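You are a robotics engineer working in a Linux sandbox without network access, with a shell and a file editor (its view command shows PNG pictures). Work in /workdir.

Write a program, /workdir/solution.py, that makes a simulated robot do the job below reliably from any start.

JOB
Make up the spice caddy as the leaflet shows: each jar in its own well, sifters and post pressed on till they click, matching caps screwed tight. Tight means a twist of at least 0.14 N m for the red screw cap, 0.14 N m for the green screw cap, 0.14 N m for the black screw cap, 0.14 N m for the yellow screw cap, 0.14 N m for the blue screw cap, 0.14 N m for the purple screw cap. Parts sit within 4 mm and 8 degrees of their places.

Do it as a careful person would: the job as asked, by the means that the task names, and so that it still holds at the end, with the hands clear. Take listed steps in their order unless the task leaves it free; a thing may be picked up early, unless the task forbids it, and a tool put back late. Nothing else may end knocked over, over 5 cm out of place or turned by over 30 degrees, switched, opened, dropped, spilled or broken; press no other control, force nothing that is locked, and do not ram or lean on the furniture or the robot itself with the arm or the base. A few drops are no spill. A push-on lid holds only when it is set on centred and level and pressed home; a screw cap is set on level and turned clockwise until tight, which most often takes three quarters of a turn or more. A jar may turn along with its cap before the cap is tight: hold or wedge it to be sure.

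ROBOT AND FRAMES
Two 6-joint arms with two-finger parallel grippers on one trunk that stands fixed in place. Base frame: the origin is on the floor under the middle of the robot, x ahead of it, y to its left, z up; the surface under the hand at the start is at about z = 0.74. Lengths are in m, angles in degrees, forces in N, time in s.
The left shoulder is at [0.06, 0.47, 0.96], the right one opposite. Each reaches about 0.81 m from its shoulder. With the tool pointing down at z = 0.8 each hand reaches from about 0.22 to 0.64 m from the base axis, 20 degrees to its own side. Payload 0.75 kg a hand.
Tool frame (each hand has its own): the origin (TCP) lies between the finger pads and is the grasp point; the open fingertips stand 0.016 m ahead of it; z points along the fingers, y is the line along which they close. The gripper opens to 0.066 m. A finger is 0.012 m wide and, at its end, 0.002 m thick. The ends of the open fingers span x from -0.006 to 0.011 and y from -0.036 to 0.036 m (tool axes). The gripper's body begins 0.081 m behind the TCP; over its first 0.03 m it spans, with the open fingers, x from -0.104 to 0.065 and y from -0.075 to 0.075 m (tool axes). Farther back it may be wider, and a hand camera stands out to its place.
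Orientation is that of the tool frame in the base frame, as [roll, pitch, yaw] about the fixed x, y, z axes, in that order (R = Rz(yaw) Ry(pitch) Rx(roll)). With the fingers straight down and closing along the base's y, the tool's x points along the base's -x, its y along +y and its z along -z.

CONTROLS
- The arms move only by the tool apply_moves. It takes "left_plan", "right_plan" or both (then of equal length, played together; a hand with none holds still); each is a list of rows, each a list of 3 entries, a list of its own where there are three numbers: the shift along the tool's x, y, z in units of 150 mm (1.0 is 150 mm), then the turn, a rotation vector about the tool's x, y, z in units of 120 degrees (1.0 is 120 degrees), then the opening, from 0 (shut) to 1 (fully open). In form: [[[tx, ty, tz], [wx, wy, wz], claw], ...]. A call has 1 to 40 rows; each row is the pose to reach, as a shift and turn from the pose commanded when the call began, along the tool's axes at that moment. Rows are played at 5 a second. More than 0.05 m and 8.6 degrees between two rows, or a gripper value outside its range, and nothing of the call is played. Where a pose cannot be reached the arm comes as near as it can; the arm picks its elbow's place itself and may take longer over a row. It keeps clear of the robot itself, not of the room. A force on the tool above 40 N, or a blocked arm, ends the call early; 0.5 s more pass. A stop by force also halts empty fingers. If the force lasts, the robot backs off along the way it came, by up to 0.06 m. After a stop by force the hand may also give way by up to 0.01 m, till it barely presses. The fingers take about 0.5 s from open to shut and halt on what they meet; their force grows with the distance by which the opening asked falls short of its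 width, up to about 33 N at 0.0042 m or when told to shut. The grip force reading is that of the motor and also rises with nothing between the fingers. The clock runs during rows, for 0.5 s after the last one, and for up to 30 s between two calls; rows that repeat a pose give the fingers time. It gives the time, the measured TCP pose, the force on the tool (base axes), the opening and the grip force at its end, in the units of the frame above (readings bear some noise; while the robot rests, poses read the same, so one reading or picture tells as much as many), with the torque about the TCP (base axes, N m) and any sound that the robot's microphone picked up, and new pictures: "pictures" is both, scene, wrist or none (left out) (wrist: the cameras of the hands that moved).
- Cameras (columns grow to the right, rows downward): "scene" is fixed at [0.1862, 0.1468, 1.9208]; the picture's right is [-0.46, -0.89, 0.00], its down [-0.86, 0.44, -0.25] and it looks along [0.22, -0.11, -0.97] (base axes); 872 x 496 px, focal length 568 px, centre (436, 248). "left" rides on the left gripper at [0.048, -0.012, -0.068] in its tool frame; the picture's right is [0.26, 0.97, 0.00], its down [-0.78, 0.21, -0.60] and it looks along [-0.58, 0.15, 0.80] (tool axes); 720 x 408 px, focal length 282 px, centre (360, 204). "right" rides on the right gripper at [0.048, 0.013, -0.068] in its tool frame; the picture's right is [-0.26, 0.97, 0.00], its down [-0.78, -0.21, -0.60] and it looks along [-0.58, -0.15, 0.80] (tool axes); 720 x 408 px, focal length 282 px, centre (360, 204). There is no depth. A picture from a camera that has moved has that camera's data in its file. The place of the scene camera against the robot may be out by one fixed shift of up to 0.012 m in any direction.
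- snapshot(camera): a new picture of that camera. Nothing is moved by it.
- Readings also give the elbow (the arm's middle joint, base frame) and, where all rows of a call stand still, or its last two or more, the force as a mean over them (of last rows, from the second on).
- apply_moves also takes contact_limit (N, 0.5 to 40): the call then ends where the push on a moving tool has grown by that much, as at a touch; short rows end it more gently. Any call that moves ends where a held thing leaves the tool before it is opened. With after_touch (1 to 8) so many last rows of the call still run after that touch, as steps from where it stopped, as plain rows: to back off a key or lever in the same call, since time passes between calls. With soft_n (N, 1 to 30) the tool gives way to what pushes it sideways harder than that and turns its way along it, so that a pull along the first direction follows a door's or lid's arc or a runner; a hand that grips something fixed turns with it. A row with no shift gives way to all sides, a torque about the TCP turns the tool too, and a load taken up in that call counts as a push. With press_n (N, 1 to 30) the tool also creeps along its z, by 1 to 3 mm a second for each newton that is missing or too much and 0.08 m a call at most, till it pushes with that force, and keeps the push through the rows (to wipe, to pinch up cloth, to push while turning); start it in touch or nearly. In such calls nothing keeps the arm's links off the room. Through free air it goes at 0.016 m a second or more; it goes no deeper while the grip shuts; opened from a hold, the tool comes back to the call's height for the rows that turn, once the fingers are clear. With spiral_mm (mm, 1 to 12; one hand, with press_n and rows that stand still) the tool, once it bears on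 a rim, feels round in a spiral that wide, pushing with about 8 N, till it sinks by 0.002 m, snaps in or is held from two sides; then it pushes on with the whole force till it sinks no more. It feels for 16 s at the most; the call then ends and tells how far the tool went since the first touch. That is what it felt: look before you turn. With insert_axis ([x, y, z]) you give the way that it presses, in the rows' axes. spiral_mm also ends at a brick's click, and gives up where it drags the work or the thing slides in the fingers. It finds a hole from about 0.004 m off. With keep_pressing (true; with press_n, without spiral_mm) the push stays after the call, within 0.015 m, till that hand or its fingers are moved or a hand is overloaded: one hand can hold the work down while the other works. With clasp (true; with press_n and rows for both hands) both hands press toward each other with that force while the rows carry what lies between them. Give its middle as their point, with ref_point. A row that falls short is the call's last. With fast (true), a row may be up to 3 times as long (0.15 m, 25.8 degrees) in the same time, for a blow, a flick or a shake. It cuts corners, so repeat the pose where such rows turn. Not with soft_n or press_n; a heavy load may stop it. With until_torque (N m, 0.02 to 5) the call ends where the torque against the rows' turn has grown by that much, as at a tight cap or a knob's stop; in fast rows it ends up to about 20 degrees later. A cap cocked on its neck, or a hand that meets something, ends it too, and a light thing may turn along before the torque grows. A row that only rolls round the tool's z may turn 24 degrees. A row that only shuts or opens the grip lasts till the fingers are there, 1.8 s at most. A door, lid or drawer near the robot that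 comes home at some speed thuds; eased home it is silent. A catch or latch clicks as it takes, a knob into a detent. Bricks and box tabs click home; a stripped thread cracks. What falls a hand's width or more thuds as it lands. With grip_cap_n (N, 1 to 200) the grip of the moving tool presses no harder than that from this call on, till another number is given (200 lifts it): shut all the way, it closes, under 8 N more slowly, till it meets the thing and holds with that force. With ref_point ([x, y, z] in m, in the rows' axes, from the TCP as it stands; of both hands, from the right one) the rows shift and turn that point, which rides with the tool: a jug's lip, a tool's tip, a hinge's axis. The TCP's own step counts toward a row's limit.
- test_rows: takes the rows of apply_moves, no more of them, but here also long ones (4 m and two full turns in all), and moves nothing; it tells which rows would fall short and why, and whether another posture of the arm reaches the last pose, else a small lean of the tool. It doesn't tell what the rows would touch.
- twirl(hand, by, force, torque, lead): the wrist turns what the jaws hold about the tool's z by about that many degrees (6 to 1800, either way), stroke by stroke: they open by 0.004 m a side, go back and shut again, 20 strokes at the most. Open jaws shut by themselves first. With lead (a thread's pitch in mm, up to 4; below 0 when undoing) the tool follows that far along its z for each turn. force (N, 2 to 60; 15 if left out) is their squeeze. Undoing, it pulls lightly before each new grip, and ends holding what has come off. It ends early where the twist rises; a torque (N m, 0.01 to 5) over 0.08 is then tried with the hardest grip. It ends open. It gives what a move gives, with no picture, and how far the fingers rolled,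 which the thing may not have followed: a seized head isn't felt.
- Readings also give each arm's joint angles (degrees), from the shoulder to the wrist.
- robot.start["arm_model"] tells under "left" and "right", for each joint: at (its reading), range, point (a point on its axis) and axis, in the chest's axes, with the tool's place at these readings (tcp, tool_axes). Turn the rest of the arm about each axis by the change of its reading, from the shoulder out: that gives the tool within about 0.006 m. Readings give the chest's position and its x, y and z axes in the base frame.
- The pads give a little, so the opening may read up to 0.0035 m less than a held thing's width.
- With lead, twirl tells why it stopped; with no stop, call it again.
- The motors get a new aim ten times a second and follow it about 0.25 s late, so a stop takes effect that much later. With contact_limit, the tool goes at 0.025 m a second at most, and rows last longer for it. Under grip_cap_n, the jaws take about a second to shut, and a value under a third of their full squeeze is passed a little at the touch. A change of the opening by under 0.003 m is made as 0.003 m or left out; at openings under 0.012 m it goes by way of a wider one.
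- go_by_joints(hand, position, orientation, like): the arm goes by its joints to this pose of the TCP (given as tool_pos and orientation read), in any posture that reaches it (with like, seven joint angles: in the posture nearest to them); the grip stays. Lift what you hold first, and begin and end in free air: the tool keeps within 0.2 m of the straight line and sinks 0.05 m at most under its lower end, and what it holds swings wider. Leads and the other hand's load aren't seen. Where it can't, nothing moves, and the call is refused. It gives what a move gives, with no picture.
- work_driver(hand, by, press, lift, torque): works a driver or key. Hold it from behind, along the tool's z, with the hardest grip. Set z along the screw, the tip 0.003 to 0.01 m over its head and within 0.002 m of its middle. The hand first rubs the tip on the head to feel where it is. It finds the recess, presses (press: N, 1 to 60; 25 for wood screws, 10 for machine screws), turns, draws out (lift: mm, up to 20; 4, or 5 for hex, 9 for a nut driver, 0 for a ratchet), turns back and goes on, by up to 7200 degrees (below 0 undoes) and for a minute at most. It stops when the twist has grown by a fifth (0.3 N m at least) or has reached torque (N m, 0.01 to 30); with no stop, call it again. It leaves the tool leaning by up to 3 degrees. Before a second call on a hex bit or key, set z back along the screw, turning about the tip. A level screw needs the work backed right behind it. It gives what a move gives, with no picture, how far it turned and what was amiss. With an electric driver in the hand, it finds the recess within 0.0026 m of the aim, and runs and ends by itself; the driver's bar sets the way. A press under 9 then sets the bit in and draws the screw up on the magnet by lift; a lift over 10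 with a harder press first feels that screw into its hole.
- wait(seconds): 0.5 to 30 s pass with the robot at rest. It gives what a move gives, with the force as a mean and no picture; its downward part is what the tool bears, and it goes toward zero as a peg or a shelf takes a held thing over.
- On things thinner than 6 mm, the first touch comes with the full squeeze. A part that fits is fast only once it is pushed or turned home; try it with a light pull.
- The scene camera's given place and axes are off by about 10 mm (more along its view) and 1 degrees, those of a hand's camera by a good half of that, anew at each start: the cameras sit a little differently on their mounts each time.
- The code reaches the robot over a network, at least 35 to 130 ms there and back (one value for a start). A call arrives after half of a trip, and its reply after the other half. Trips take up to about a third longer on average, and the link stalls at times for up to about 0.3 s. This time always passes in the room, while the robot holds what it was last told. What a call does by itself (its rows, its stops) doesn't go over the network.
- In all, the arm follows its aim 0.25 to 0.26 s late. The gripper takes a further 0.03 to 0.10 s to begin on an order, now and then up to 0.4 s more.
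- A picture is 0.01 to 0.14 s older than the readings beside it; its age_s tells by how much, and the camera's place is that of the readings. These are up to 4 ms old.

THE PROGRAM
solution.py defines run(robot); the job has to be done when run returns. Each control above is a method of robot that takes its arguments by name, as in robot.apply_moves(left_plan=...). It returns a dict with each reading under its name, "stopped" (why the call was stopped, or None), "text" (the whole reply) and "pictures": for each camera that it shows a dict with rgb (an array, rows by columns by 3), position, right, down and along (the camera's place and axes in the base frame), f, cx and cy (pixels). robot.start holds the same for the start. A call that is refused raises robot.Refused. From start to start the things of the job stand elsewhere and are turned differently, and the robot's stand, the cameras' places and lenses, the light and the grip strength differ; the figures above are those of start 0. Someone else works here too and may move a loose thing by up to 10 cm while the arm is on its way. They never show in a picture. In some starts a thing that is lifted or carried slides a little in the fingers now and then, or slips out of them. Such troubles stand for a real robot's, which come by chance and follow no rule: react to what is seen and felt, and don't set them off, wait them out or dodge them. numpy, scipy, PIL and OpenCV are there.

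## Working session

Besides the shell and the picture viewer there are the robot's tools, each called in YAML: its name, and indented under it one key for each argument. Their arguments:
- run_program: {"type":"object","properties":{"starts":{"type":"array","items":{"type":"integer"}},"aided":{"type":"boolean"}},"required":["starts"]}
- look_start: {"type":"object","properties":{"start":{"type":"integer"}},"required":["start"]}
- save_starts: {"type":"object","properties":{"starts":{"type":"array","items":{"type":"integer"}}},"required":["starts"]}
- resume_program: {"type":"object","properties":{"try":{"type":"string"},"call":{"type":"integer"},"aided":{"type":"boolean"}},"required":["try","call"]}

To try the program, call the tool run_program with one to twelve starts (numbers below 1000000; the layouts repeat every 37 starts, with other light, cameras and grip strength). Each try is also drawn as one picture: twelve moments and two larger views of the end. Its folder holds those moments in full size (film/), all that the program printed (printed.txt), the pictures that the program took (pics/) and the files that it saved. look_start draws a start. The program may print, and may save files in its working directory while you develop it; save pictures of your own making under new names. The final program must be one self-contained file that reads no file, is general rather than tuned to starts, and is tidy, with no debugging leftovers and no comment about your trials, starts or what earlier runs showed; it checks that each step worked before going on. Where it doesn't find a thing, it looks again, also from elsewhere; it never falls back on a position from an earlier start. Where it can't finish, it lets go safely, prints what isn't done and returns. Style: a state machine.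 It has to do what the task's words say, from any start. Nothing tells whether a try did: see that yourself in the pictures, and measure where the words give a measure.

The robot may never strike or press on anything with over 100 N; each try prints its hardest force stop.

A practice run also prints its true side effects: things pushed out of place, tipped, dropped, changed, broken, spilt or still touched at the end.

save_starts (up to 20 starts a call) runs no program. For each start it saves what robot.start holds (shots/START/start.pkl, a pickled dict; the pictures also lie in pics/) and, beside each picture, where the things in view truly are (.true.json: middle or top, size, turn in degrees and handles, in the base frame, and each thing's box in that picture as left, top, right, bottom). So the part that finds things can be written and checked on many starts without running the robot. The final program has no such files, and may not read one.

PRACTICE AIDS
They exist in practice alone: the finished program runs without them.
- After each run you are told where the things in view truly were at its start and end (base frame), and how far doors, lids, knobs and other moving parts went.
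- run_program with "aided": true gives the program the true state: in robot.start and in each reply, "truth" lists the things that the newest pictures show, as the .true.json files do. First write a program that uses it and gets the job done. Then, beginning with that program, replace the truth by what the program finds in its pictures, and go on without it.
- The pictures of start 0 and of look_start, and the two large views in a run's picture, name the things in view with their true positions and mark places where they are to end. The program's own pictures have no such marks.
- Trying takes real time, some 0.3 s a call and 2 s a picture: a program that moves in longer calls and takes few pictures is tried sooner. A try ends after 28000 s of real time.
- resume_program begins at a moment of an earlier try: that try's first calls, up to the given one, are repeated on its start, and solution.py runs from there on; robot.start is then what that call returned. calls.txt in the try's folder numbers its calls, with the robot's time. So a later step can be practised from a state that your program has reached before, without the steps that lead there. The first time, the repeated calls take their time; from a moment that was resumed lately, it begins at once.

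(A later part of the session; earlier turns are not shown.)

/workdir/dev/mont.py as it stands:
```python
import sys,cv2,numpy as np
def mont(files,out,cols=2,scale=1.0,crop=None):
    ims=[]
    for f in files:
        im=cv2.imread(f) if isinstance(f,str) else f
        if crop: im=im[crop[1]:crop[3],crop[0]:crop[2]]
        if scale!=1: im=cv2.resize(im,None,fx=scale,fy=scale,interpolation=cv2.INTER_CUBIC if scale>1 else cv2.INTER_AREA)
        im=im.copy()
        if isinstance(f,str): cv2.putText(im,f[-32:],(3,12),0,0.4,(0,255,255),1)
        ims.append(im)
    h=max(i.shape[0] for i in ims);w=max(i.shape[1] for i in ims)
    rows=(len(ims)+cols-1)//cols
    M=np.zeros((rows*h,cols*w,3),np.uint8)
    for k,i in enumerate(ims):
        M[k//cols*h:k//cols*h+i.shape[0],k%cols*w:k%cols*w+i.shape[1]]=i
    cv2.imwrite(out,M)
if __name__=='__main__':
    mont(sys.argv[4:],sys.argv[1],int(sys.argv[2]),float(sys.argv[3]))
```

View /workdir/v/a.png

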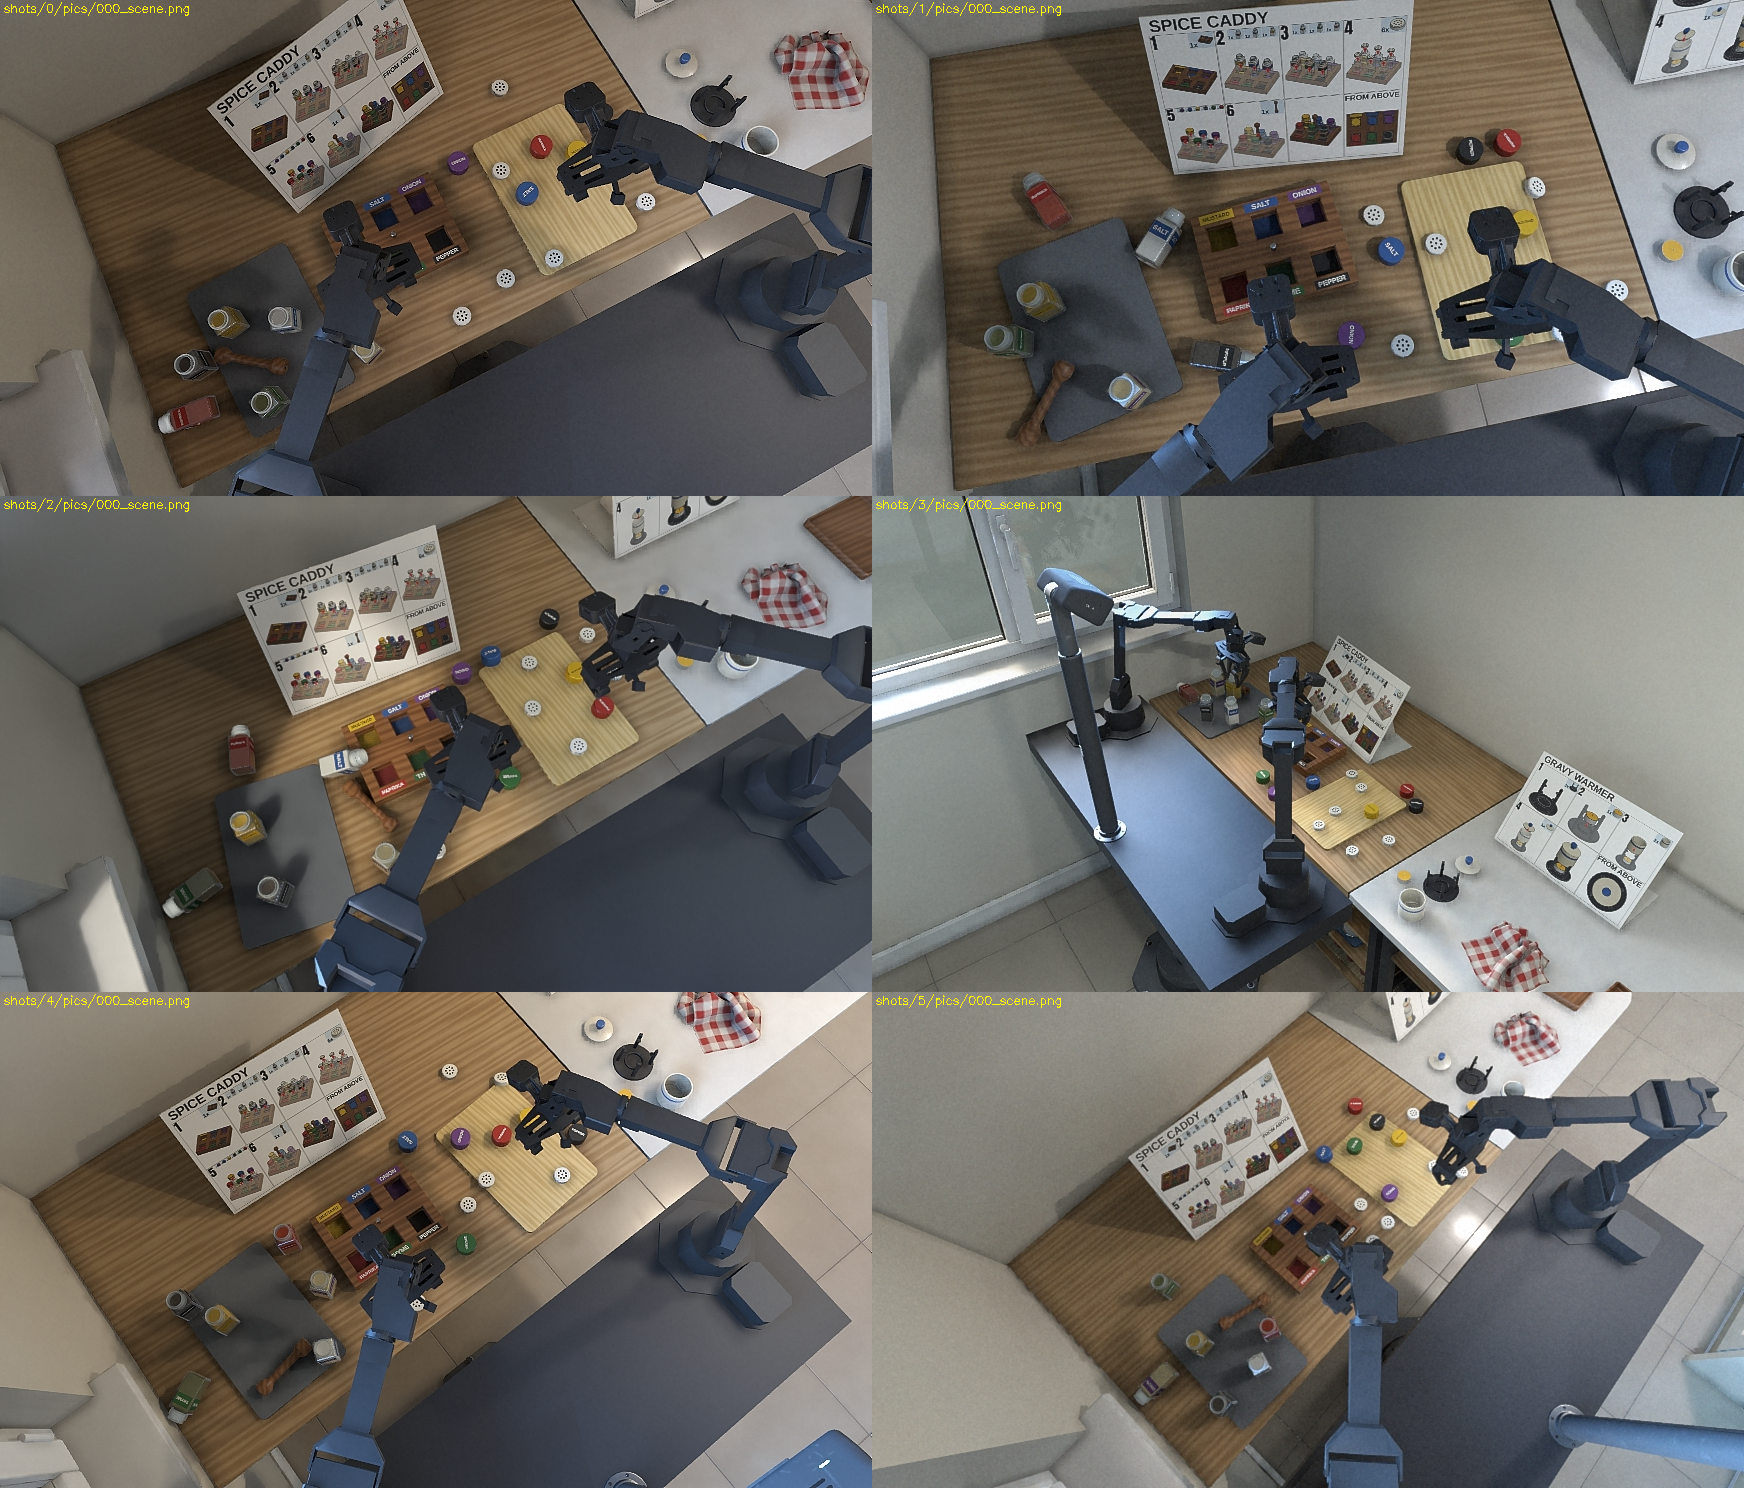

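View /workdir/v/b.png

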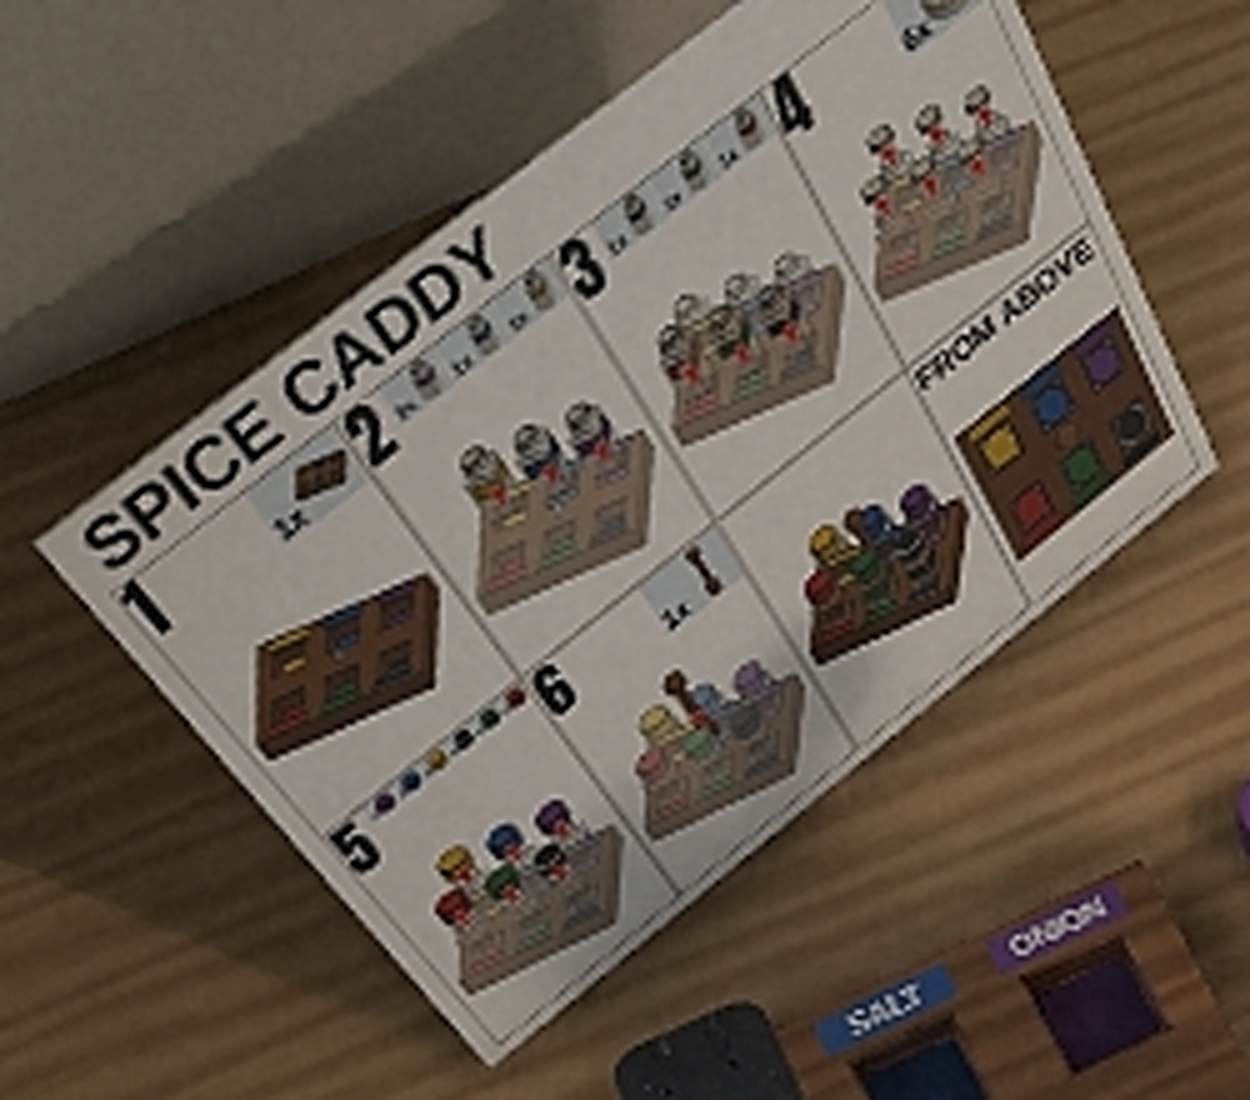

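```bash
cd /workdir; python3 dev/mont.py v/a.png 3 0.75 shots/{6,7,8,9,10,11,12,13,14,15,16,17,18,19,20}/pics/000_scene.png;  python3 dev/mont.py v/b.png 3 0.75 shots/{21,22,23,24,25,26,27,28,29,30,31,32,33,34,35}/pics/000_scene.png
python3 -c "
import json,pickle
for s in range(37):
    T={}
    for c in ['scene','left','right']:
        for t in json.load(open(f'shots/{s}/pics/000_{c}.true.json'))['things']:
            T[(t['name'],tuple(t['centre']))]=t
    st=pickle.load(open(f'shots/{s}/start.pkl','rb'))
    p=st['pictures']
    print(s,len(T),[ (t['centre'],t['yaw']) for t in T.values() if 'caddy' in t['name']],p['scene']['position'],p['scene']['f'],p['scene']['rgb'].shape,p['left']['f'],p['left']['rgb'].shape, st['chest position'], st['arm_model']['left']['point'][1])
    print('    ',[(t['name'].split()[1][:3],t['centre'][:2],t['yaw'],t['tilt']) for t in T.values() if 'jar' in t['name'] and t['tilt']!=0], set(t['name'] for t in T.values() if 'jar' not in t['name'] and t['tilt']!=0))
print(set(t['name'] for t in T.values()))
"
```

```text
0 16 [([0.503, 0.112, 0.769], -90.0)] [0.1862 0.1468 1.9208] 568.1 (496, 872, 3) 281.9 (408, 720, 3) [-0.0, 0.0, 0.96] [0.06, 0.47, 0.0]
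     [('pap', [0.363, 0.625], 84.0, 90)] set()
1 16 [([0.534, 0.07, 0.769], -85.0)] [0.2172 0.0945 1.8972] 674.2 (496, 872, 3) 281.9 (408, 720, 3) [0.0, -0.0002, 0.9601] [0.06, 0.47, 0.0]
     [('pap', [0.703, 0.449], 24.0, 90), ('pep', [0.368, 0.186], 70.0, 90), ('sal', [0.597, 0.258], -43.0, 90)] set()
2 16 [([0.531, 0.095, 0.769], -94.0)] [0.0864 0.2718 1.876 ] 553.9 (496, 872, 3) 281.9 (408, 720, 3) [0.0001, -0.0, 0.9601] [0.06, 0.47, 0.0]
     [('pap', [0.699, 0.424], -109.0, 90), ('thy', [0.461, 0.624], -48.0, 90), ('sal', [0.552, 0.246], 161.0, 61)] set()
3 16 [([0.53, 0.083, 0.769], -85.0)] [-0.6003 -1.4393  2.1902] 681.4 (496, 872, 3) 281.9 (408, 720, 3) [0.0001, 0.0001, 0.9599] [0.06, 0.47, 0.0]
     [('pap', [0.376, 0.625], 2.0, 90)] set()
4 16 [([0.549, 0.044, 0.769], -93.0)] [0.1231 0.2338 2.2509] 681.4 (496, 872, 3) 281.9 (408, 720, 3) [0.0, -0.0, 0.9599] [0.06, 0.47, 0.0]
     [('thy', [0.487, 0.591], -63.0, 90)] {'sifter'}
5 16 [([0.542, 0.045, 0.769], -90.0)] [0.2828 0.3327 1.8767] 435.2 (496, 872, 3) 281.9 (408, 720, 3) [0.0001, 0.0001, 0.9601] [0.06, 0.47, 0.0]
     [('oni', [0.556, 0.573], 179.0, 90)] {'sifter'}
6 16 [([0.519, 0.075, 0.769], -85.0)] [0.0163 0.3769 2.1596] 610.6 (496, 872, 3) 281.9 (408, 720, 3) [-0.0, -0.0001, 0.96] [0.06, 0.47, 0.0]
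     [] set()
7 16 [([0.555, 0.042, 0.769], -90.0)] [ 0.1586 -0.7861  1.4601] 557.6 (496, 872, 3) 281.9 (408, 720, 3) [-0.0, 0.0002, 0.9599] [0.06, 0.47, 0.0]
     [('oni', [0.427, 0.197], -85.0, 90)] set()
8 16 [([0.505, 0.092, 0.769], -90.0)] [0.1548 0.0646 1.9171] 663.0 (496, 872, 3) 281.9 (408, 720, 3) [-0.0001, -0.0002, 0.9601] [0.06, 0.47, 0.0]
     [('pap', [0.484, 0.625], -108.0, 90)] set()
9 16 [([0.505, 0.092, 0.769], -90.0)] [0.0757 0.1189 2.2623] 681.4 (496, 872, 3) 281.9 (408, 720, 3) [-0.0, -0.0, 0.9601] [0.06, 0.47, 0.0]
     [('thy', [0.645, 0.24], 15.0, 90), ('oni', [0.551, 0.64], 145.0, 90)] {'sifter'}
10 16 [([0.493, 0.135, 0.769], -90.0)] [ 0.0249 -0.567   2.0154] 596.0 (496, 872, 3) 281.9 (408, 720, 3) [0.0001, -0.0002, 0.9599] [0.06, 0.47, 0.0]
     [('pap', [0.476, 0.694], 56.0, 90), ('pep', [0.606, 0.318], -84.0, 90)] set()
11 16 [([0.501, 0.099, 0.769], -86.0)] [0.0924 0.0311 2.1886] 681.4 (496, 872, 3) 281.9 (408, 720, 3) [0.0, 0.0001, 0.96] [0.06, 0.47, 0.0]
     [('oni', [0.343, 0.276], -34.0, 10)] set()
12 16 [([0.535, 0.039, 0.769], -94.0)] [0.1591 0.088  1.9313] 614.2 (496, 872, 3) 281.9 (408, 720, 3) [0.0001, -0.0, 0.9601] [0.06, 0.47, 0.0]
     [('sal', [0.536, 0.209], -100.0, 68)] {'black screw cap'}
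13 16 [([0.544, 0.047, 0.769], -91.0)] [ 0.0454 -0.7878  1.8745] 621.2 (496, 872, 3) 281.9 (408, 720, 3) [-0.0001, -0.0001, 0.9601] [0.06, 0.47, 0.0]
     [('oni', [0.763, 0.343], -87.0, 90)] {'red screw cap', 'sifter'}
14 16 [([0.52, 0.098, 0.769], -93.0)] [-0.1545 -0.8512  1.6144] 681.4 (496, 872, 3) 281.9 (408, 720, 3) [-0.0002, -0.0001, 0.96] [0.06, 0.47, 0.0]
     [('pap', [0.724, 0.316], 162.0, 90), ('sal', [0.535, 0.262], 1.0, 67)] set()
15 16 [([0.556, 0.045, 0.769], -90.0)] [0.3077 0.2702 1.9173] 399.8 (496, 872, 3) 281.9 (408, 720, 3) [0.0001, -0.0001, 0.96] [0.06, 0.47, 0.0]
     [('oni', [0.456, 0.593], 65.0, 90)] {'sifter'}
16 16 [([0.48, 0.007, 0.769], -104.0)] [0.1235 0.1385 1.8401] 631.4 (496, 872, 3) 281.9 (408, 720, 3) [0.0, -0.0, 0.9601] [0.06, 0.47, 0.0]
     [('thy', [0.633, 0.381], 112.0, 90)] set()
17 16 [([0.58, 0.037, 0.769], -78.0)] [ 0.2202 -0.0298  1.8574] 549.9 (496, 872, 3) 281.9 (408, 720, 3) [-0.0002, 0.0, 0.96] [0.06, 0.47, 0.0]
     [] set()
18 16 [([0.528, 0.113, 0.769], -91.0)] [0.1398 0.0946 1.9273] 634.6 (496, 872, 3) 281.9 (408, 720, 3) [-0.0, 0.0, 0.96] [0.06, 0.47, 0.0]
     [('pep', [0.296, 0.647], 35.0, 90)] set()
19 16 [([0.519, 0.119, 0.769], -87.0)] [-0.2735 -0.9048  2.1416] 681.4 (496, 872, 3) 281.9 (408, 720, 3) [0.0, 0.0, 0.96] [0.06, 0.47, 0.0]
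     [] set()
20 16 [([0.521, 0.097, 0.769], -93.0)] [0.1728 0.4129 1.8799] 369.0 (496, 872, 3) 281.9 (408, 720, 3) [-0.0002, -0.0, 0.9599] [0.06, 0.47, 0.0]
     [('pap', [0.318, 0.621], -68.0, 90), ('pep', [0.42, 0.576], -30.0, 12)] set()
21 16 [([0.505, 0.092, 0.769], -90.0)] [0.2192 0.3219 1.8961] 455.8 (496, 872, 3) 281.9 (408, 720, 3) [-0.0, -0.0002, 0.9601] [0.06, 0.47, 0.0]
     [('pep', [0.701, 0.463], -75.0, 90)] set()
22 16 [([0.505, 0.042, 0.769], -90.0)] [ 0.0543 -0.5137  1.6878] 512.3 (496, 872, 3) 281.9 (408, 720, 3) [0.0, -0.0002, 0.9598] [0.06, 0.47, 0.0]
     [('sal', [0.309, 0.593], -84.0, 90)] {'black screw cap'}
23 16 [([0.528, 0.041, 0.769], -91.0)] [-0.0966 -0.0041  2.179 ] 681.4 (496, 872, 3) 281.9 (408, 720, 3) [0.0001, 0.0002, 0.96] [0.06, 0.47, 0.0]
     [('thy', [0.339, 0.219], 20.0, 90)] {'black screw cap'}
24 16 [([0.535, 0.075, 0.769], -69.0)] [ 0.2463 -0.0826  1.8964] 678.2 (496, 872, 3) 281.9 (408, 720, 3) [-0.0, 0.0001, 0.96] [0.06, 0.47, 0.0]
     [('thy', [0.352, 0.186], 5.0, 90), ('pep', [0.505, 0.532], 135.0, 9)] set()
25 16 [([0.514, 0.045, 0.769], -97.0)] [ 0.0761 -0.3384  2.2046] 670.2 (496, 872, 3) 281.9 (408, 720, 3) [-0.0, 0.0001, 0.96] [0.06, 0.47, 0.0]
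     [('pap', [0.379, 0.593], -143.0, 90), ('sal', [0.511, 0.226], 26.0, 90)] {'black screw cap', 'sifter'}
26 16 [([0.533, 0.079, 0.769], -97.0)] [-0.7434 -1.174   2.3198] 681.4 (496, 872, 3) 281.9 (408, 720, 3) [-0.0002, -0.0001, 0.96] [0.06, 0.47, 0.0]
     [('oni', [0.579, 0.238], -101.0, 67)] {'sifter'}
27 16 [([0.517, 0.073, 0.769], -90.0)] [ 0.2276 -0.0056  1.888 ] 641.7 (496, 872, 3) 281.9 (408, 720, 3) [-0.0, 0.0002, 0.9601] [0.06, 0.47, 0.0]
     [] {'sifter'}
28 16 [([0.533, 0.073, 0.769], -93.0)] [0.0637 0.1633 2.2552] 681.4 (496, 872, 3) 281.9 (408, 720, 3) [0.0, -0.0001, 0.9601] [0.06, 0.47, 0.0]
     [('thy', [0.317, 0.629], 86.0, 90), ('pep', [0.404, 0.643], 16.0, 90)] {'sifter'}
29 16 [([0.535, 0.083, 0.769], -83.0)] [ 0.2315 -0.0937  1.9184] 540.7 (496, 872, 3) 281.9 (408, 720, 3) [-0.0, 0.0, 0.9601] [0.06, 0.47, 0.0]
     [('thy', [0.498, 0.261], -8.0, 90), ('pep', [0.616, 0.268], -1.0, 72), ('sal', [0.709, 0.521], 111.0, 90)] {'green screw cap', 'sifter'}
30 16 [([0.528, 0.045, 0.769], -84.0)] [0.1546 0.3069 1.8964] 387.3 (496, 872, 3) 281.9 (408, 720, 3) [0.0, 0.0001, 0.9599] [0.06, 0.47, 0.0]
     [('pep', [0.287, 0.591], -79.0, 90)] set()
31 16 [([0.478, 0.042, 0.769], -85.0)] [0.1693 0.1552 1.9541] 478.1 (496, 872, 3) 281.9 (408, 720, 3) [0.0001, 0.0001, 0.96] [0.06, 0.47, 0.0]
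     [('pep', [0.298, 0.592], 6.0, 90), ('oni', [0.475, 0.591], -64.0, 90)] set()
32 16 [([0.459, 0.053, 0.769], -93.0)] [ 0.2717 -0.7337  1.5564] 409.2 (496, 872, 3) 281.9 (408, 720, 3) [-0.0001, 0.0001, 0.96] [0.06, 0.47, 0.0]
     [('thy', [0.463, 0.219], 92.0, 67)] set()
33 16 [([0.529, 0.056, 0.769], -80.0)] [0.2603 0.301  1.9093] 428.3 (496, 872, 3) 281.9 (408, 720, 3) [0.0001, -0.0, 0.9599] [0.06, 0.47, 0.0]
     [('thy', [0.47, 0.641], -98.0, 90), ('sal', [0.467, 0.235], 10.0, 90)] set()
34 16 [([0.445, 0.097, 0.769], -89.0)] [0.0403 0.1522 2.2594] 681.4 (496, 872, 3) 281.9 (408, 720, 3) [0.0, 0.0001, 0.9599] [0.06, 0.47, 0.0]
     [('pap', [0.615, 0.596], 132.0, 90), ('oni', [0.415, 0.645], -145.0, 90)] {'green screw cap'}
35 16 [([0.505, 0.092, 0.769], -90.0)] [-0.0136  0.1172  2.2647] 681.4 (496, 872, 3) 281.9 (408, 720, 3) [0.0001, -0.0, 0.9599] [0.06, 0.47, 0.0]
     [('pep', [0.384, 0.611], -16.0, 90)] set()
36 16 [([0.514, 0.1, 0.769], -99.0)] [ 0.0953 -0.1648  2.2434] 681.4 (496, 872, 3) 281.9 (408, 720, 3) [-0.0001, -0.0, 0.96] [0.06, 0.47, 0.0]
     [('thy', [0.476, 0.258], -7.0, 57), ('pep', [0.531, 0.257], 159.0, 60), ('oni', [0.288, 0.609], -71.0, 90)] {'black screw cap', 'sifter'}
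{'square thyme jar', 'spice caddy', 'square mustard jar', 'square paprika jar', 'square onion jar', 'sifter', 'square salt jar', 'yellow screw cap', 'black screw cap', 'red screw cap', 'square pepper jar', 'green screw cap'}
```

View /workdir/v/a.png

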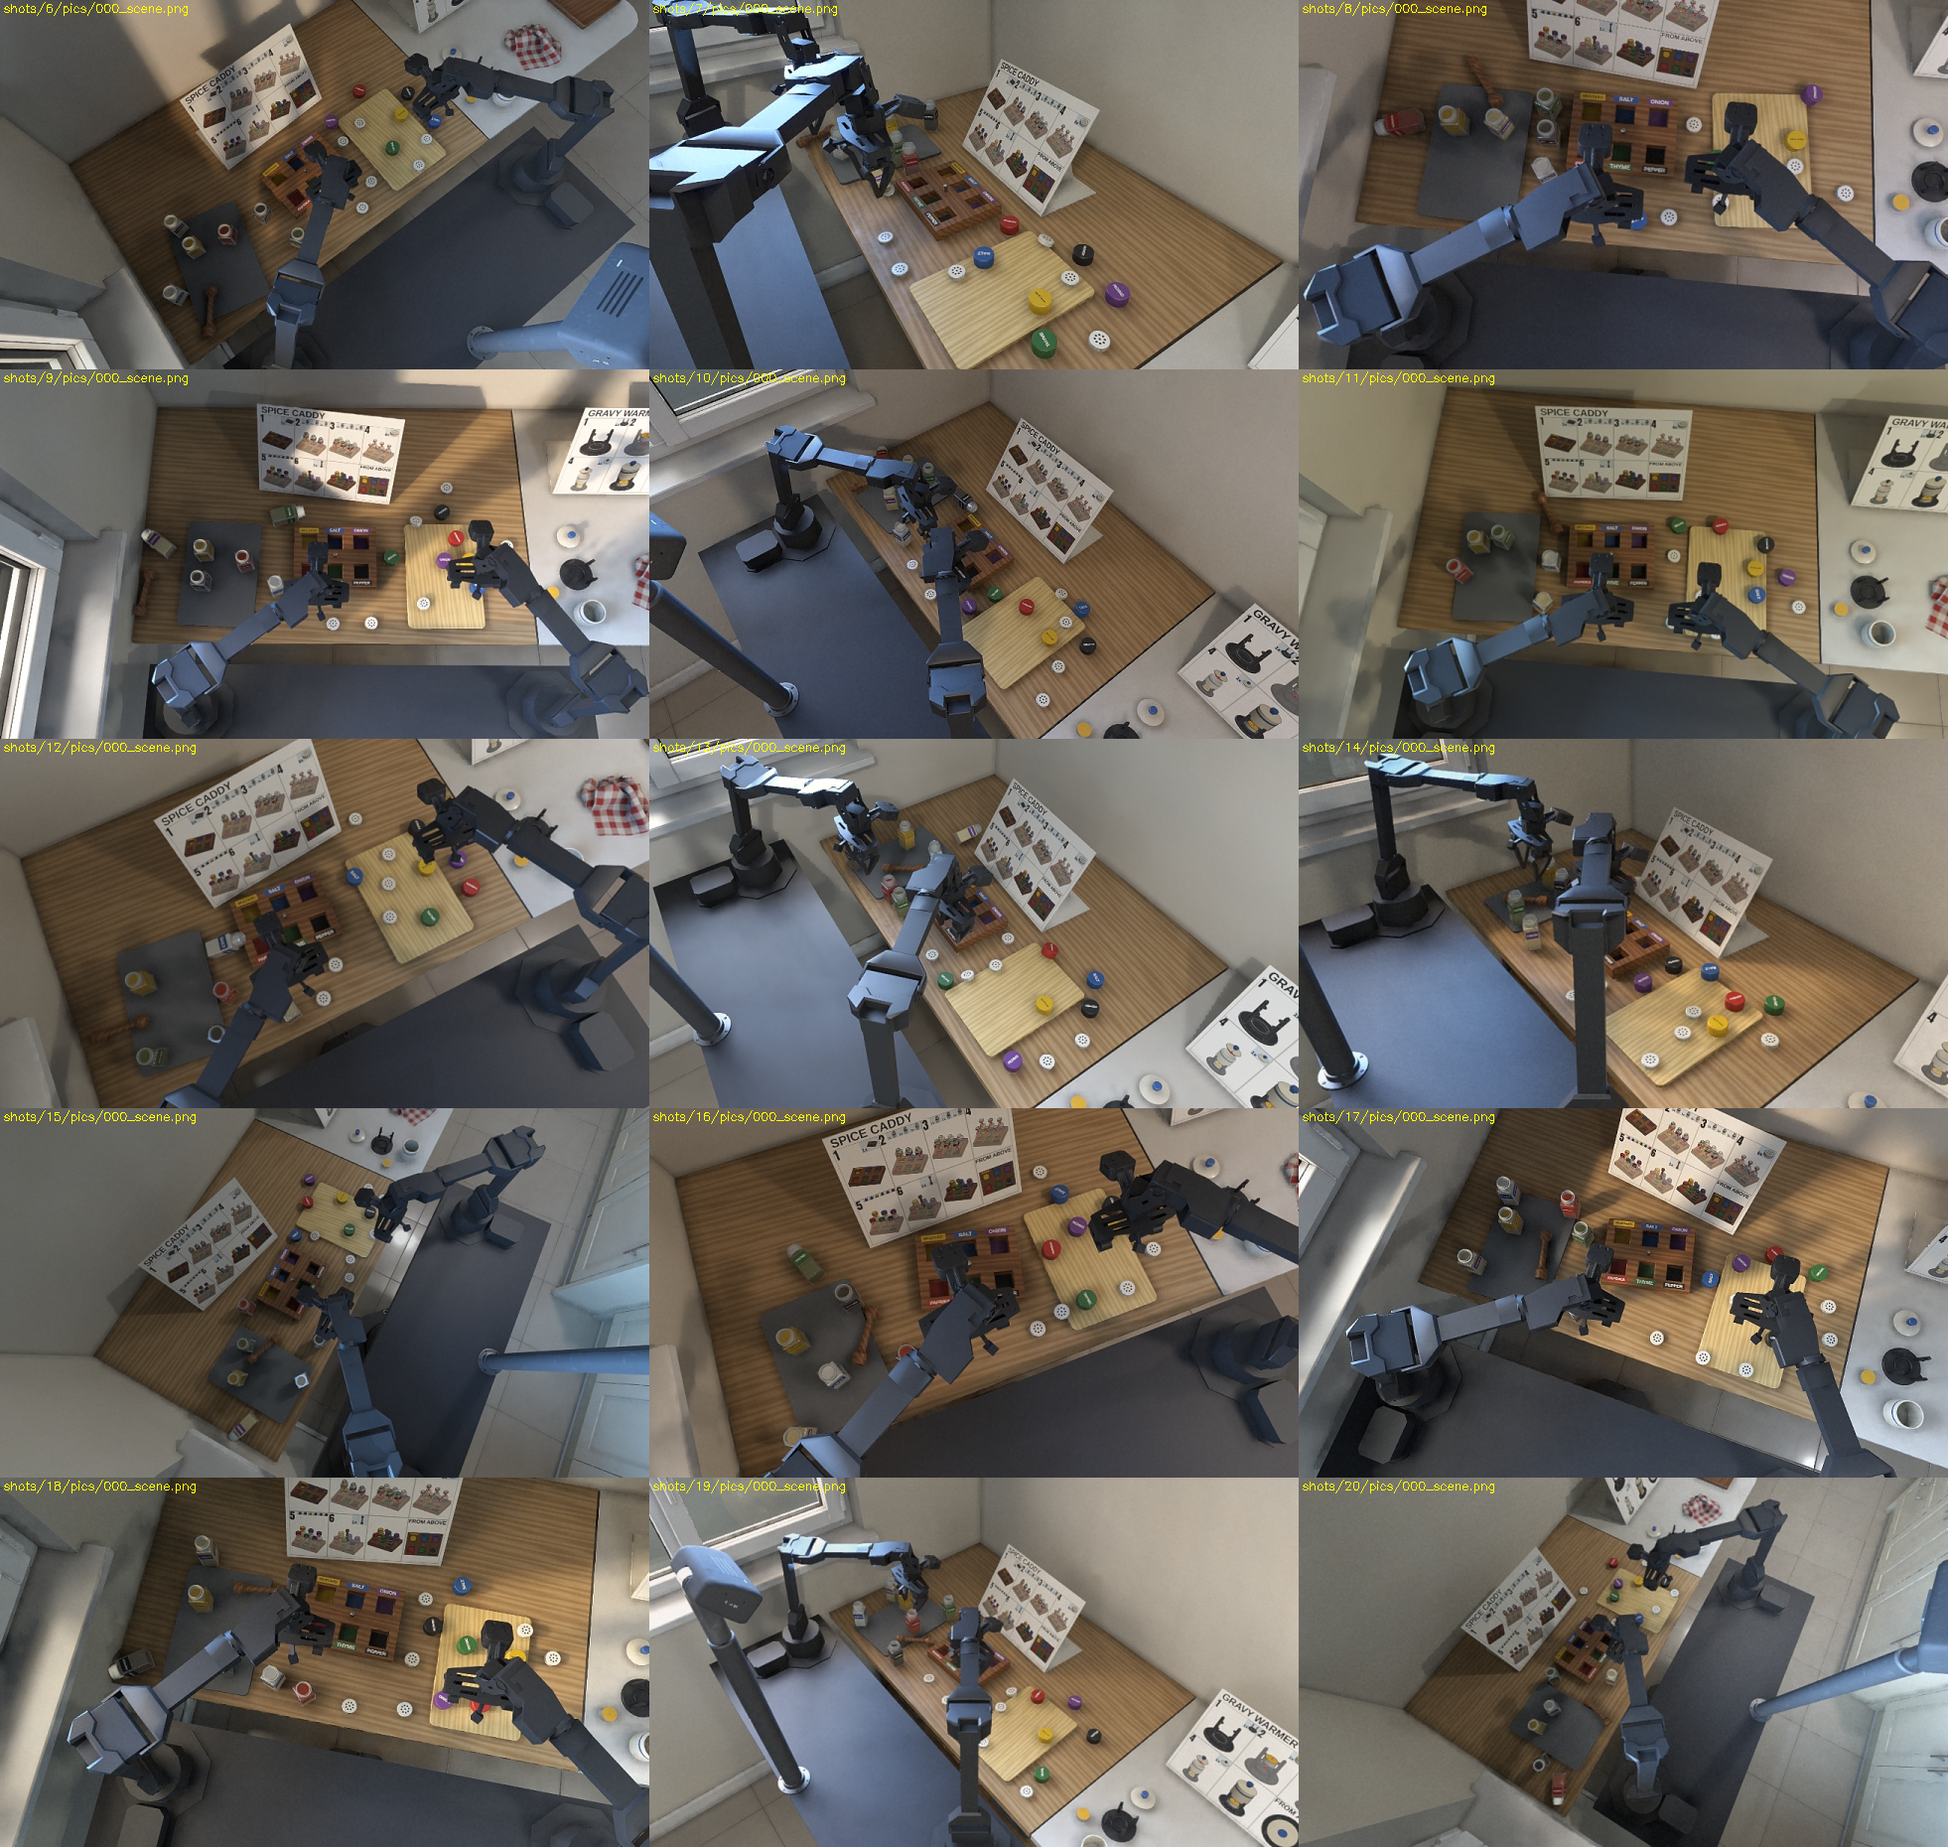

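View /workdir/v/b.png

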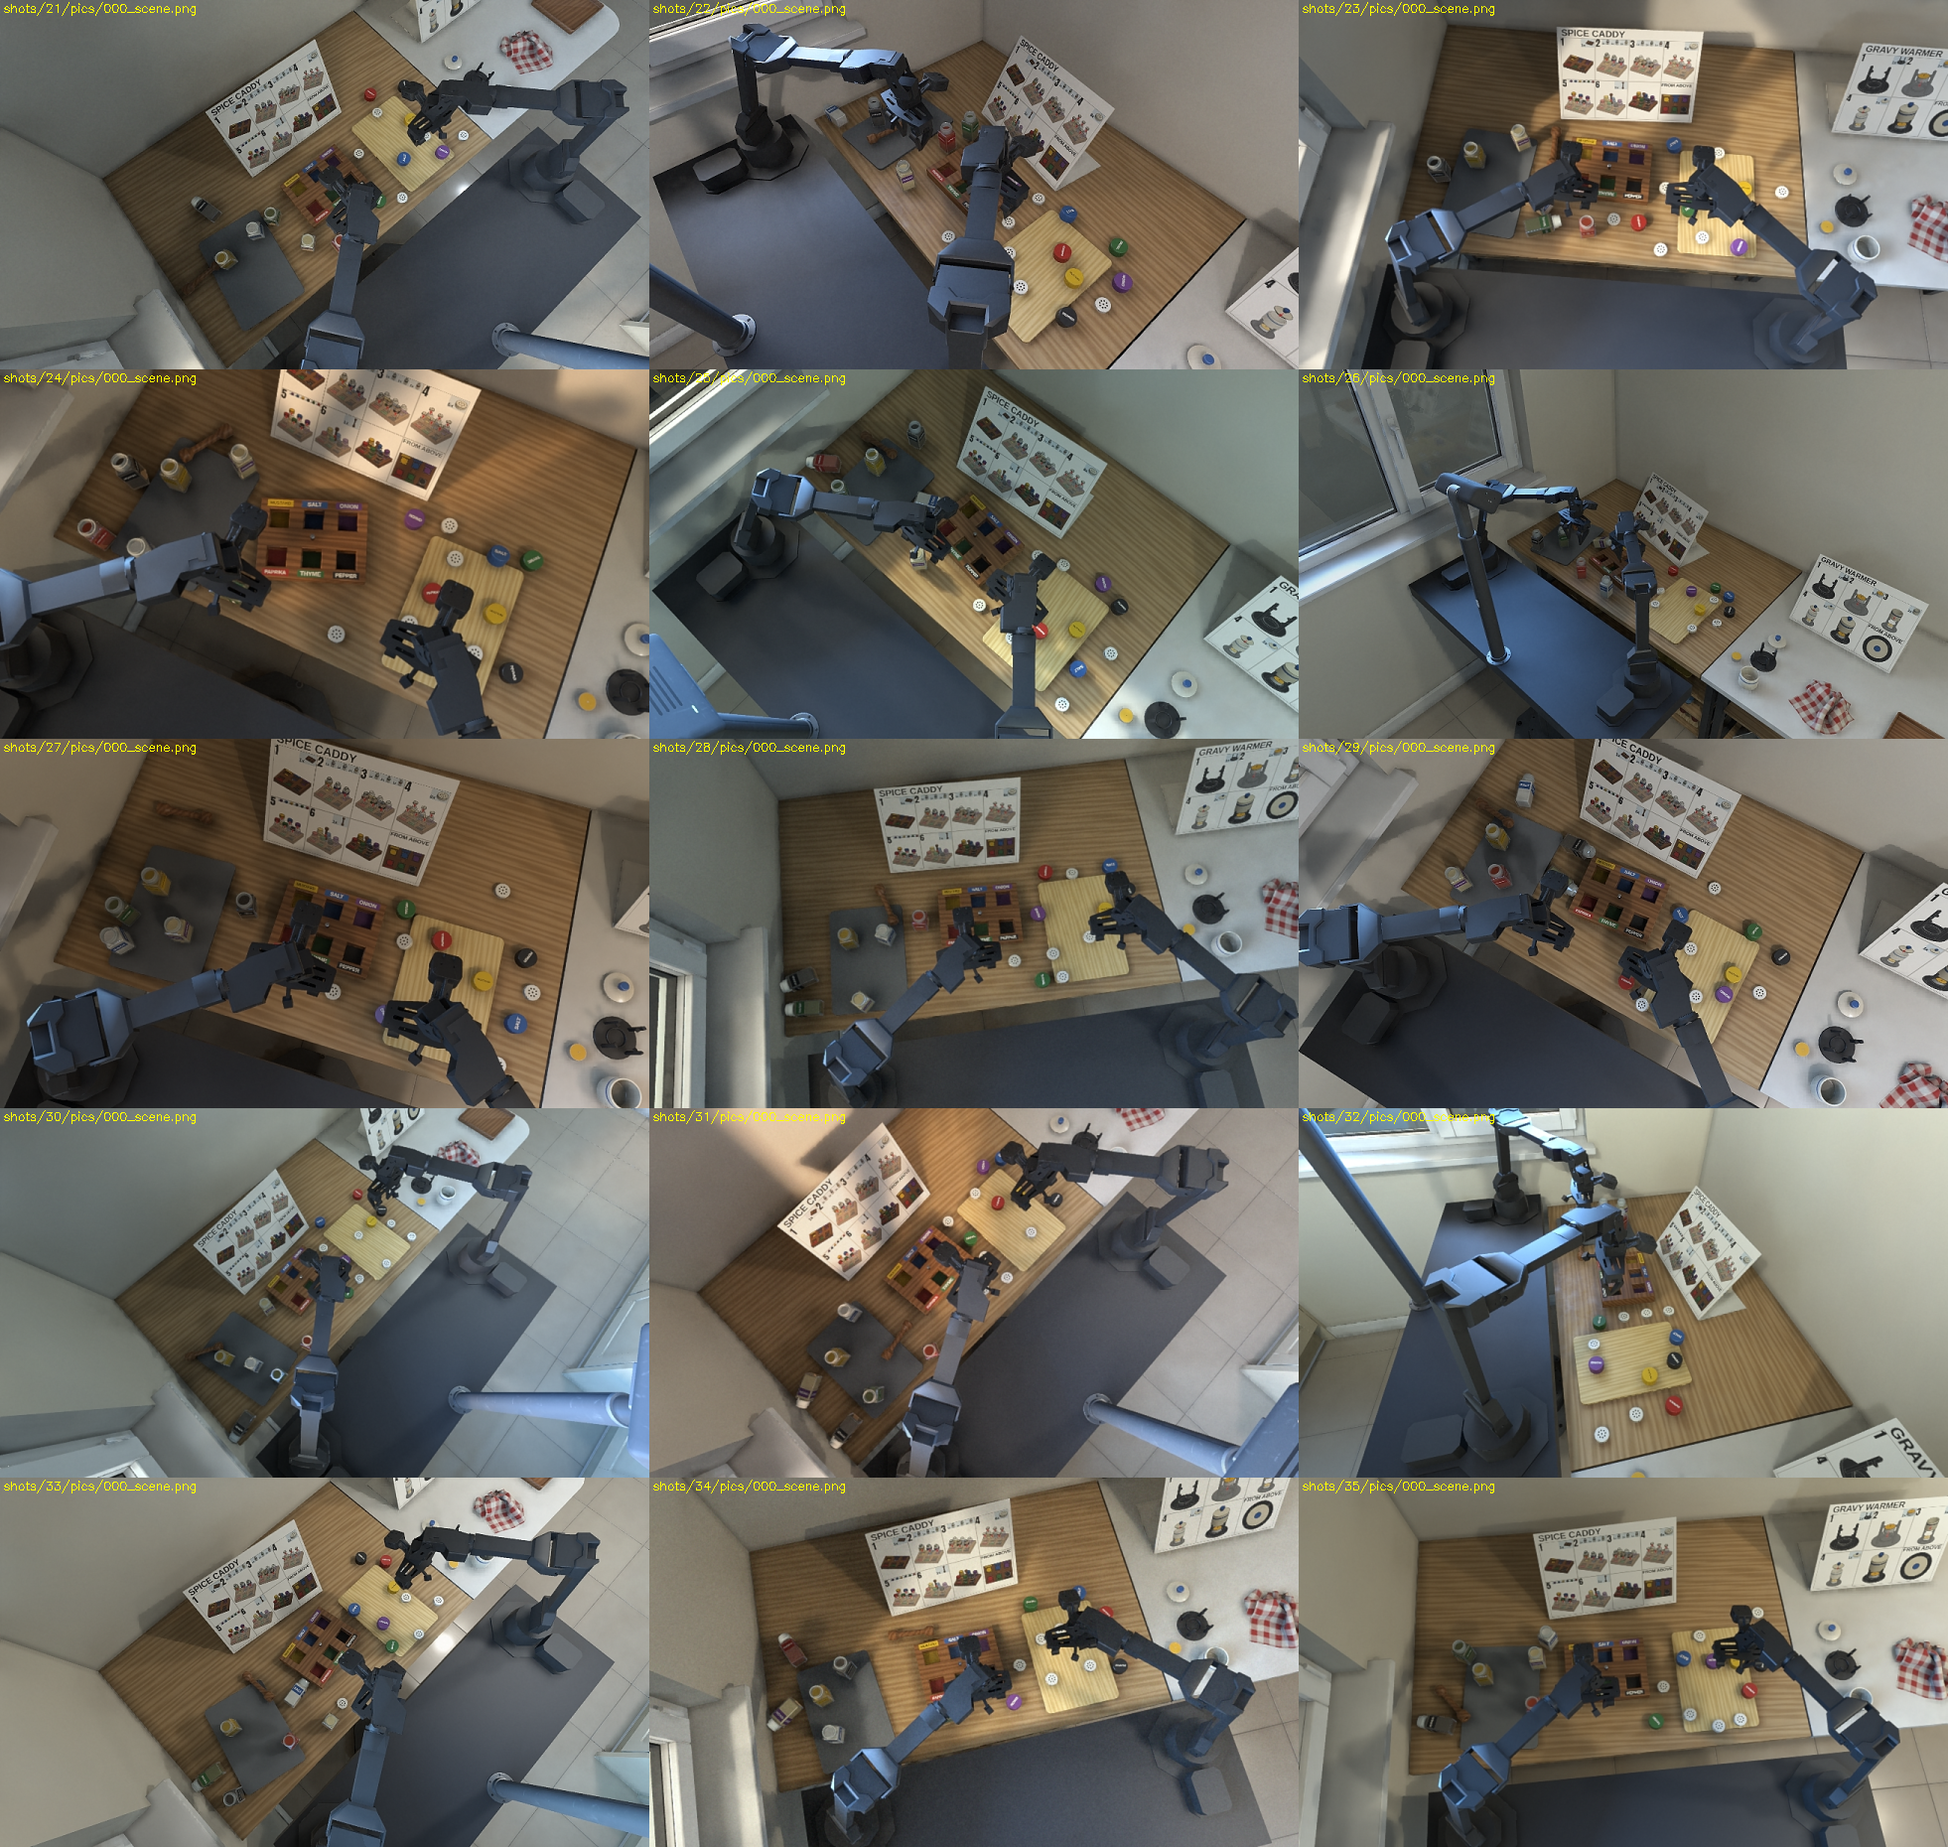

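run_program:
  starts: [0]
  aided: true

```text
start 0: the program ran to its end; ended at 33 s after 17 calls; force stops 1, the hardest at 53 N; side effects: none; picture: runs/003_start0/film.png
truly, at the start (base frame, m): spice caddy middle [0.503, 0.112, 0.769], turned -90.0 degrees; square paprika jar middle [0.363, 0.625, 0.762], turned 84.0 degrees; square thyme jar middle [0.312, 0.464, 0.802], turned 17.0 degrees; square pepper jar middle [0.442, 0.569, 0.792], turned 6.0 degrees; square mustard jar middle [0.488, 0.479, 0.802], turned -80.0 degrees; square salt jar middle [0.441, 0.376, 0.802], turned -108.0 degrees; square onion jar middle [0.318, 0.257, 0.792], turned -70.0 degrees; sifter middle [0.325, -0.055, 0.746], turned 95.0 degrees; red screw cap middle [0.542, -0.257, 0.763], turned 178.0 degrees; sifter middle [0.297, 0.061, 0.746], turned -105.0 degrees; green screw cap middle [0.434, -0.387, 0.753], turned -63.0 degrees; sifter middle [0.336, -0.4, 0.746], turned -151.0 degrees; black screw cap middle [0.552, -0.416, 0.753], turned -33.0 degrees; sifter middle [0.713, -0.25, 0.746], turned -161.0 degrees; yellow screw cap middle [0.496, -0.319, 0.763], turned -90.0 degrees; sifter middle [0.316, -0.163, 0.756], turned -152.0 degrees
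truly, at the end (base frame, m): spice caddy middle [0.503, 0.112, 0.769], turned -90.0 degrees; square paprika jar middle [0.363, 0.625, 0.762], turned 84.0 degrees; square thyme jar middle [0.312, 0.464, 0.802], turned 17.0 degrees; square pepper jar middle [0.442, 0.569, 0.792], turned 6.0 degrees; square mustard jar middle [0.488, 0.479, 0.802], turned -80.0 degrees; square salt jar middle [0.445, 0.378, 0.802], turned -117.0 degrees; square onion jar middle [0.318, 0.257, 0.792], turned -70.0 degrees; sifter middle [0.325, -0.055, 0.746], turned 95.0 degrees; red screw cap middle [0.542, -0.257, 0.763], turned 178.0 degrees; sifter middle [0.297, 0.061, 0.746], turned -105.0 degrees; green screw cap middle [0.434, -0.387, 0.753], turned -63.0 degrees; sifter middle [0.336, -0.4, 0.746], turned -151.0 degrees; black screw cap middle [0.552, -0.416, 0.753], turned -33.0 degrees; sifter middle [0.713, -0.25, 0.746], turned -161.0 degrees; yellow screw cap middle [0.496, -0.319, 0.763], turned -90.0 degrees; sifter middle [0.316, -0.163, 0.756], turned -152.0 degrees
', 'right hand would fall short': 'row 1 (row 1: the arm is stretched; short by 0.123 m and 0.0 degrees; no clear posture reaches the last pose from here)', 'truth': [{'name': 'spice caddy', 'centre': [0.503, 0.112, 0.769], 'size': [0.25, 0.19, 0.058], 'yaw': -90.0, 'tilt': 0, 'foot_top_z': [0.74, 0.798]}, {'name': 'square paprika jar', 'centre': [0.363, 0.625, 0.762], 'size': [0.044, 0.044, 0.104], 'yaw': 84.0, 'tilt': 90, 'foot_top_z': [0.74, 0.783]}, {'name': 'square thyme jar', 'centre': [0.312, 0.464, 0.802], 'size': [0.044, 0.044, 0.104], 'yaw': 17.0, 'tilt': 0, 'foot_top_z': [0.75, 0.854]}, {'name': 'square pepper jar', 'centre': [0.442, 0.569, 0.792], 'size': [0.044, 0.044, 0.104], 'yaw': 6.0, 'tilt':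 0, 'foot_top_z': [0.74, 0.844]}, {'name': 'square mustard jar', 'centre': [0.488, 0.479, 0.802], 'size': [0.044, 0.044, 0.104], 'yaw': -80.0, 'tilt': 0, 'foot_top_z': [0.75, 0.854]}, {'name': 'square salt jar', 'centre': [0.445, 0.378, 0.802], 'size': [0.044, 0.044, 0.104], 'yaw': -117.0, 'tilt': 0, 'foot_top_z': [0.75, 0.854]}, {'name': 'square onion jar', 'centre': [0.318, 0.257, 0.792], 'size': [0.044, 0.044, 0.104], 'yaw': -70.0, 'tilt': 0, 'foot_top_z': [0.74, 0.844]}, {'name': 'sifter', 'centre': [0.325, -0.055, 0.746], 'size': [0.038, 0.038, 0.012], 'yaw': 95.0, 'tilt': 0, 'foot_top_z': [0.74, 0.752]}, {'name': 'red screw cap', 'centre': [0.542, -0.257, 0.763], 'size': [0.046, 0.046, 0.026], 'yaw': 178.0, 'tilt': 0, 'foot_top_z': [0.75, 0.776]}, {'name': 'sifter', 'centre': [0.297, 0.061, 0.746], 'size': [0.038, 0.038, 0.012], 'yaw': -105.0, 'tilt': 0, 'foot_top_z': [0.74, 0.752]}, {'name': 'green screw cap', 'centre': [0.434, -0.387, 0.753], 'size': [0.046, 0.046, 0.026], 'yaw': -63.0, 'tilt': 0, 'foot_top_z': [0.74, 0.766]}, {'name': 'sifter', 'centre': [0.336, -0.4, 0.746], 'size': [0.038, 0.038, 0.012], 'yaw': -151.0, 'tilt': 0, 'foot_top_z': [0.74, 0.752]}, {'name': 'black screw cap', 'centre': [0.552, -0.416, 0.753], 'size': [0.046, 0.046, 0.026], 'yaw': -33.0, 'tilt': 0, 'foot_top_z': [0.74, 0.766]}, {'name': 'sifter', 'centre': [0.713, -0.25, 0.746], 'size': [0.038, 0.038, 0.012], 'yaw': -161.0, 'tilt': 0, 'foot_top_z': [0.74, 0.752]}, {'name': 'yellow screw cap', 'centre': [0.496, -0.319, 0.763], 'size': [0.046, 0.046, 0.026], 'yaw': -90.0, 'tilt': 0, 'foot_top_z': [0.75, 0.776]}, {'name': 'sifter', 'centre': [0.316, -0.163, 0.756], 'size': [0.038, 0.038, 0.012], 'yaw': -152.0, 'tilt': 0, 'foot_top_z': [0.75, 0.762]}], 'pictures': {}}
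```

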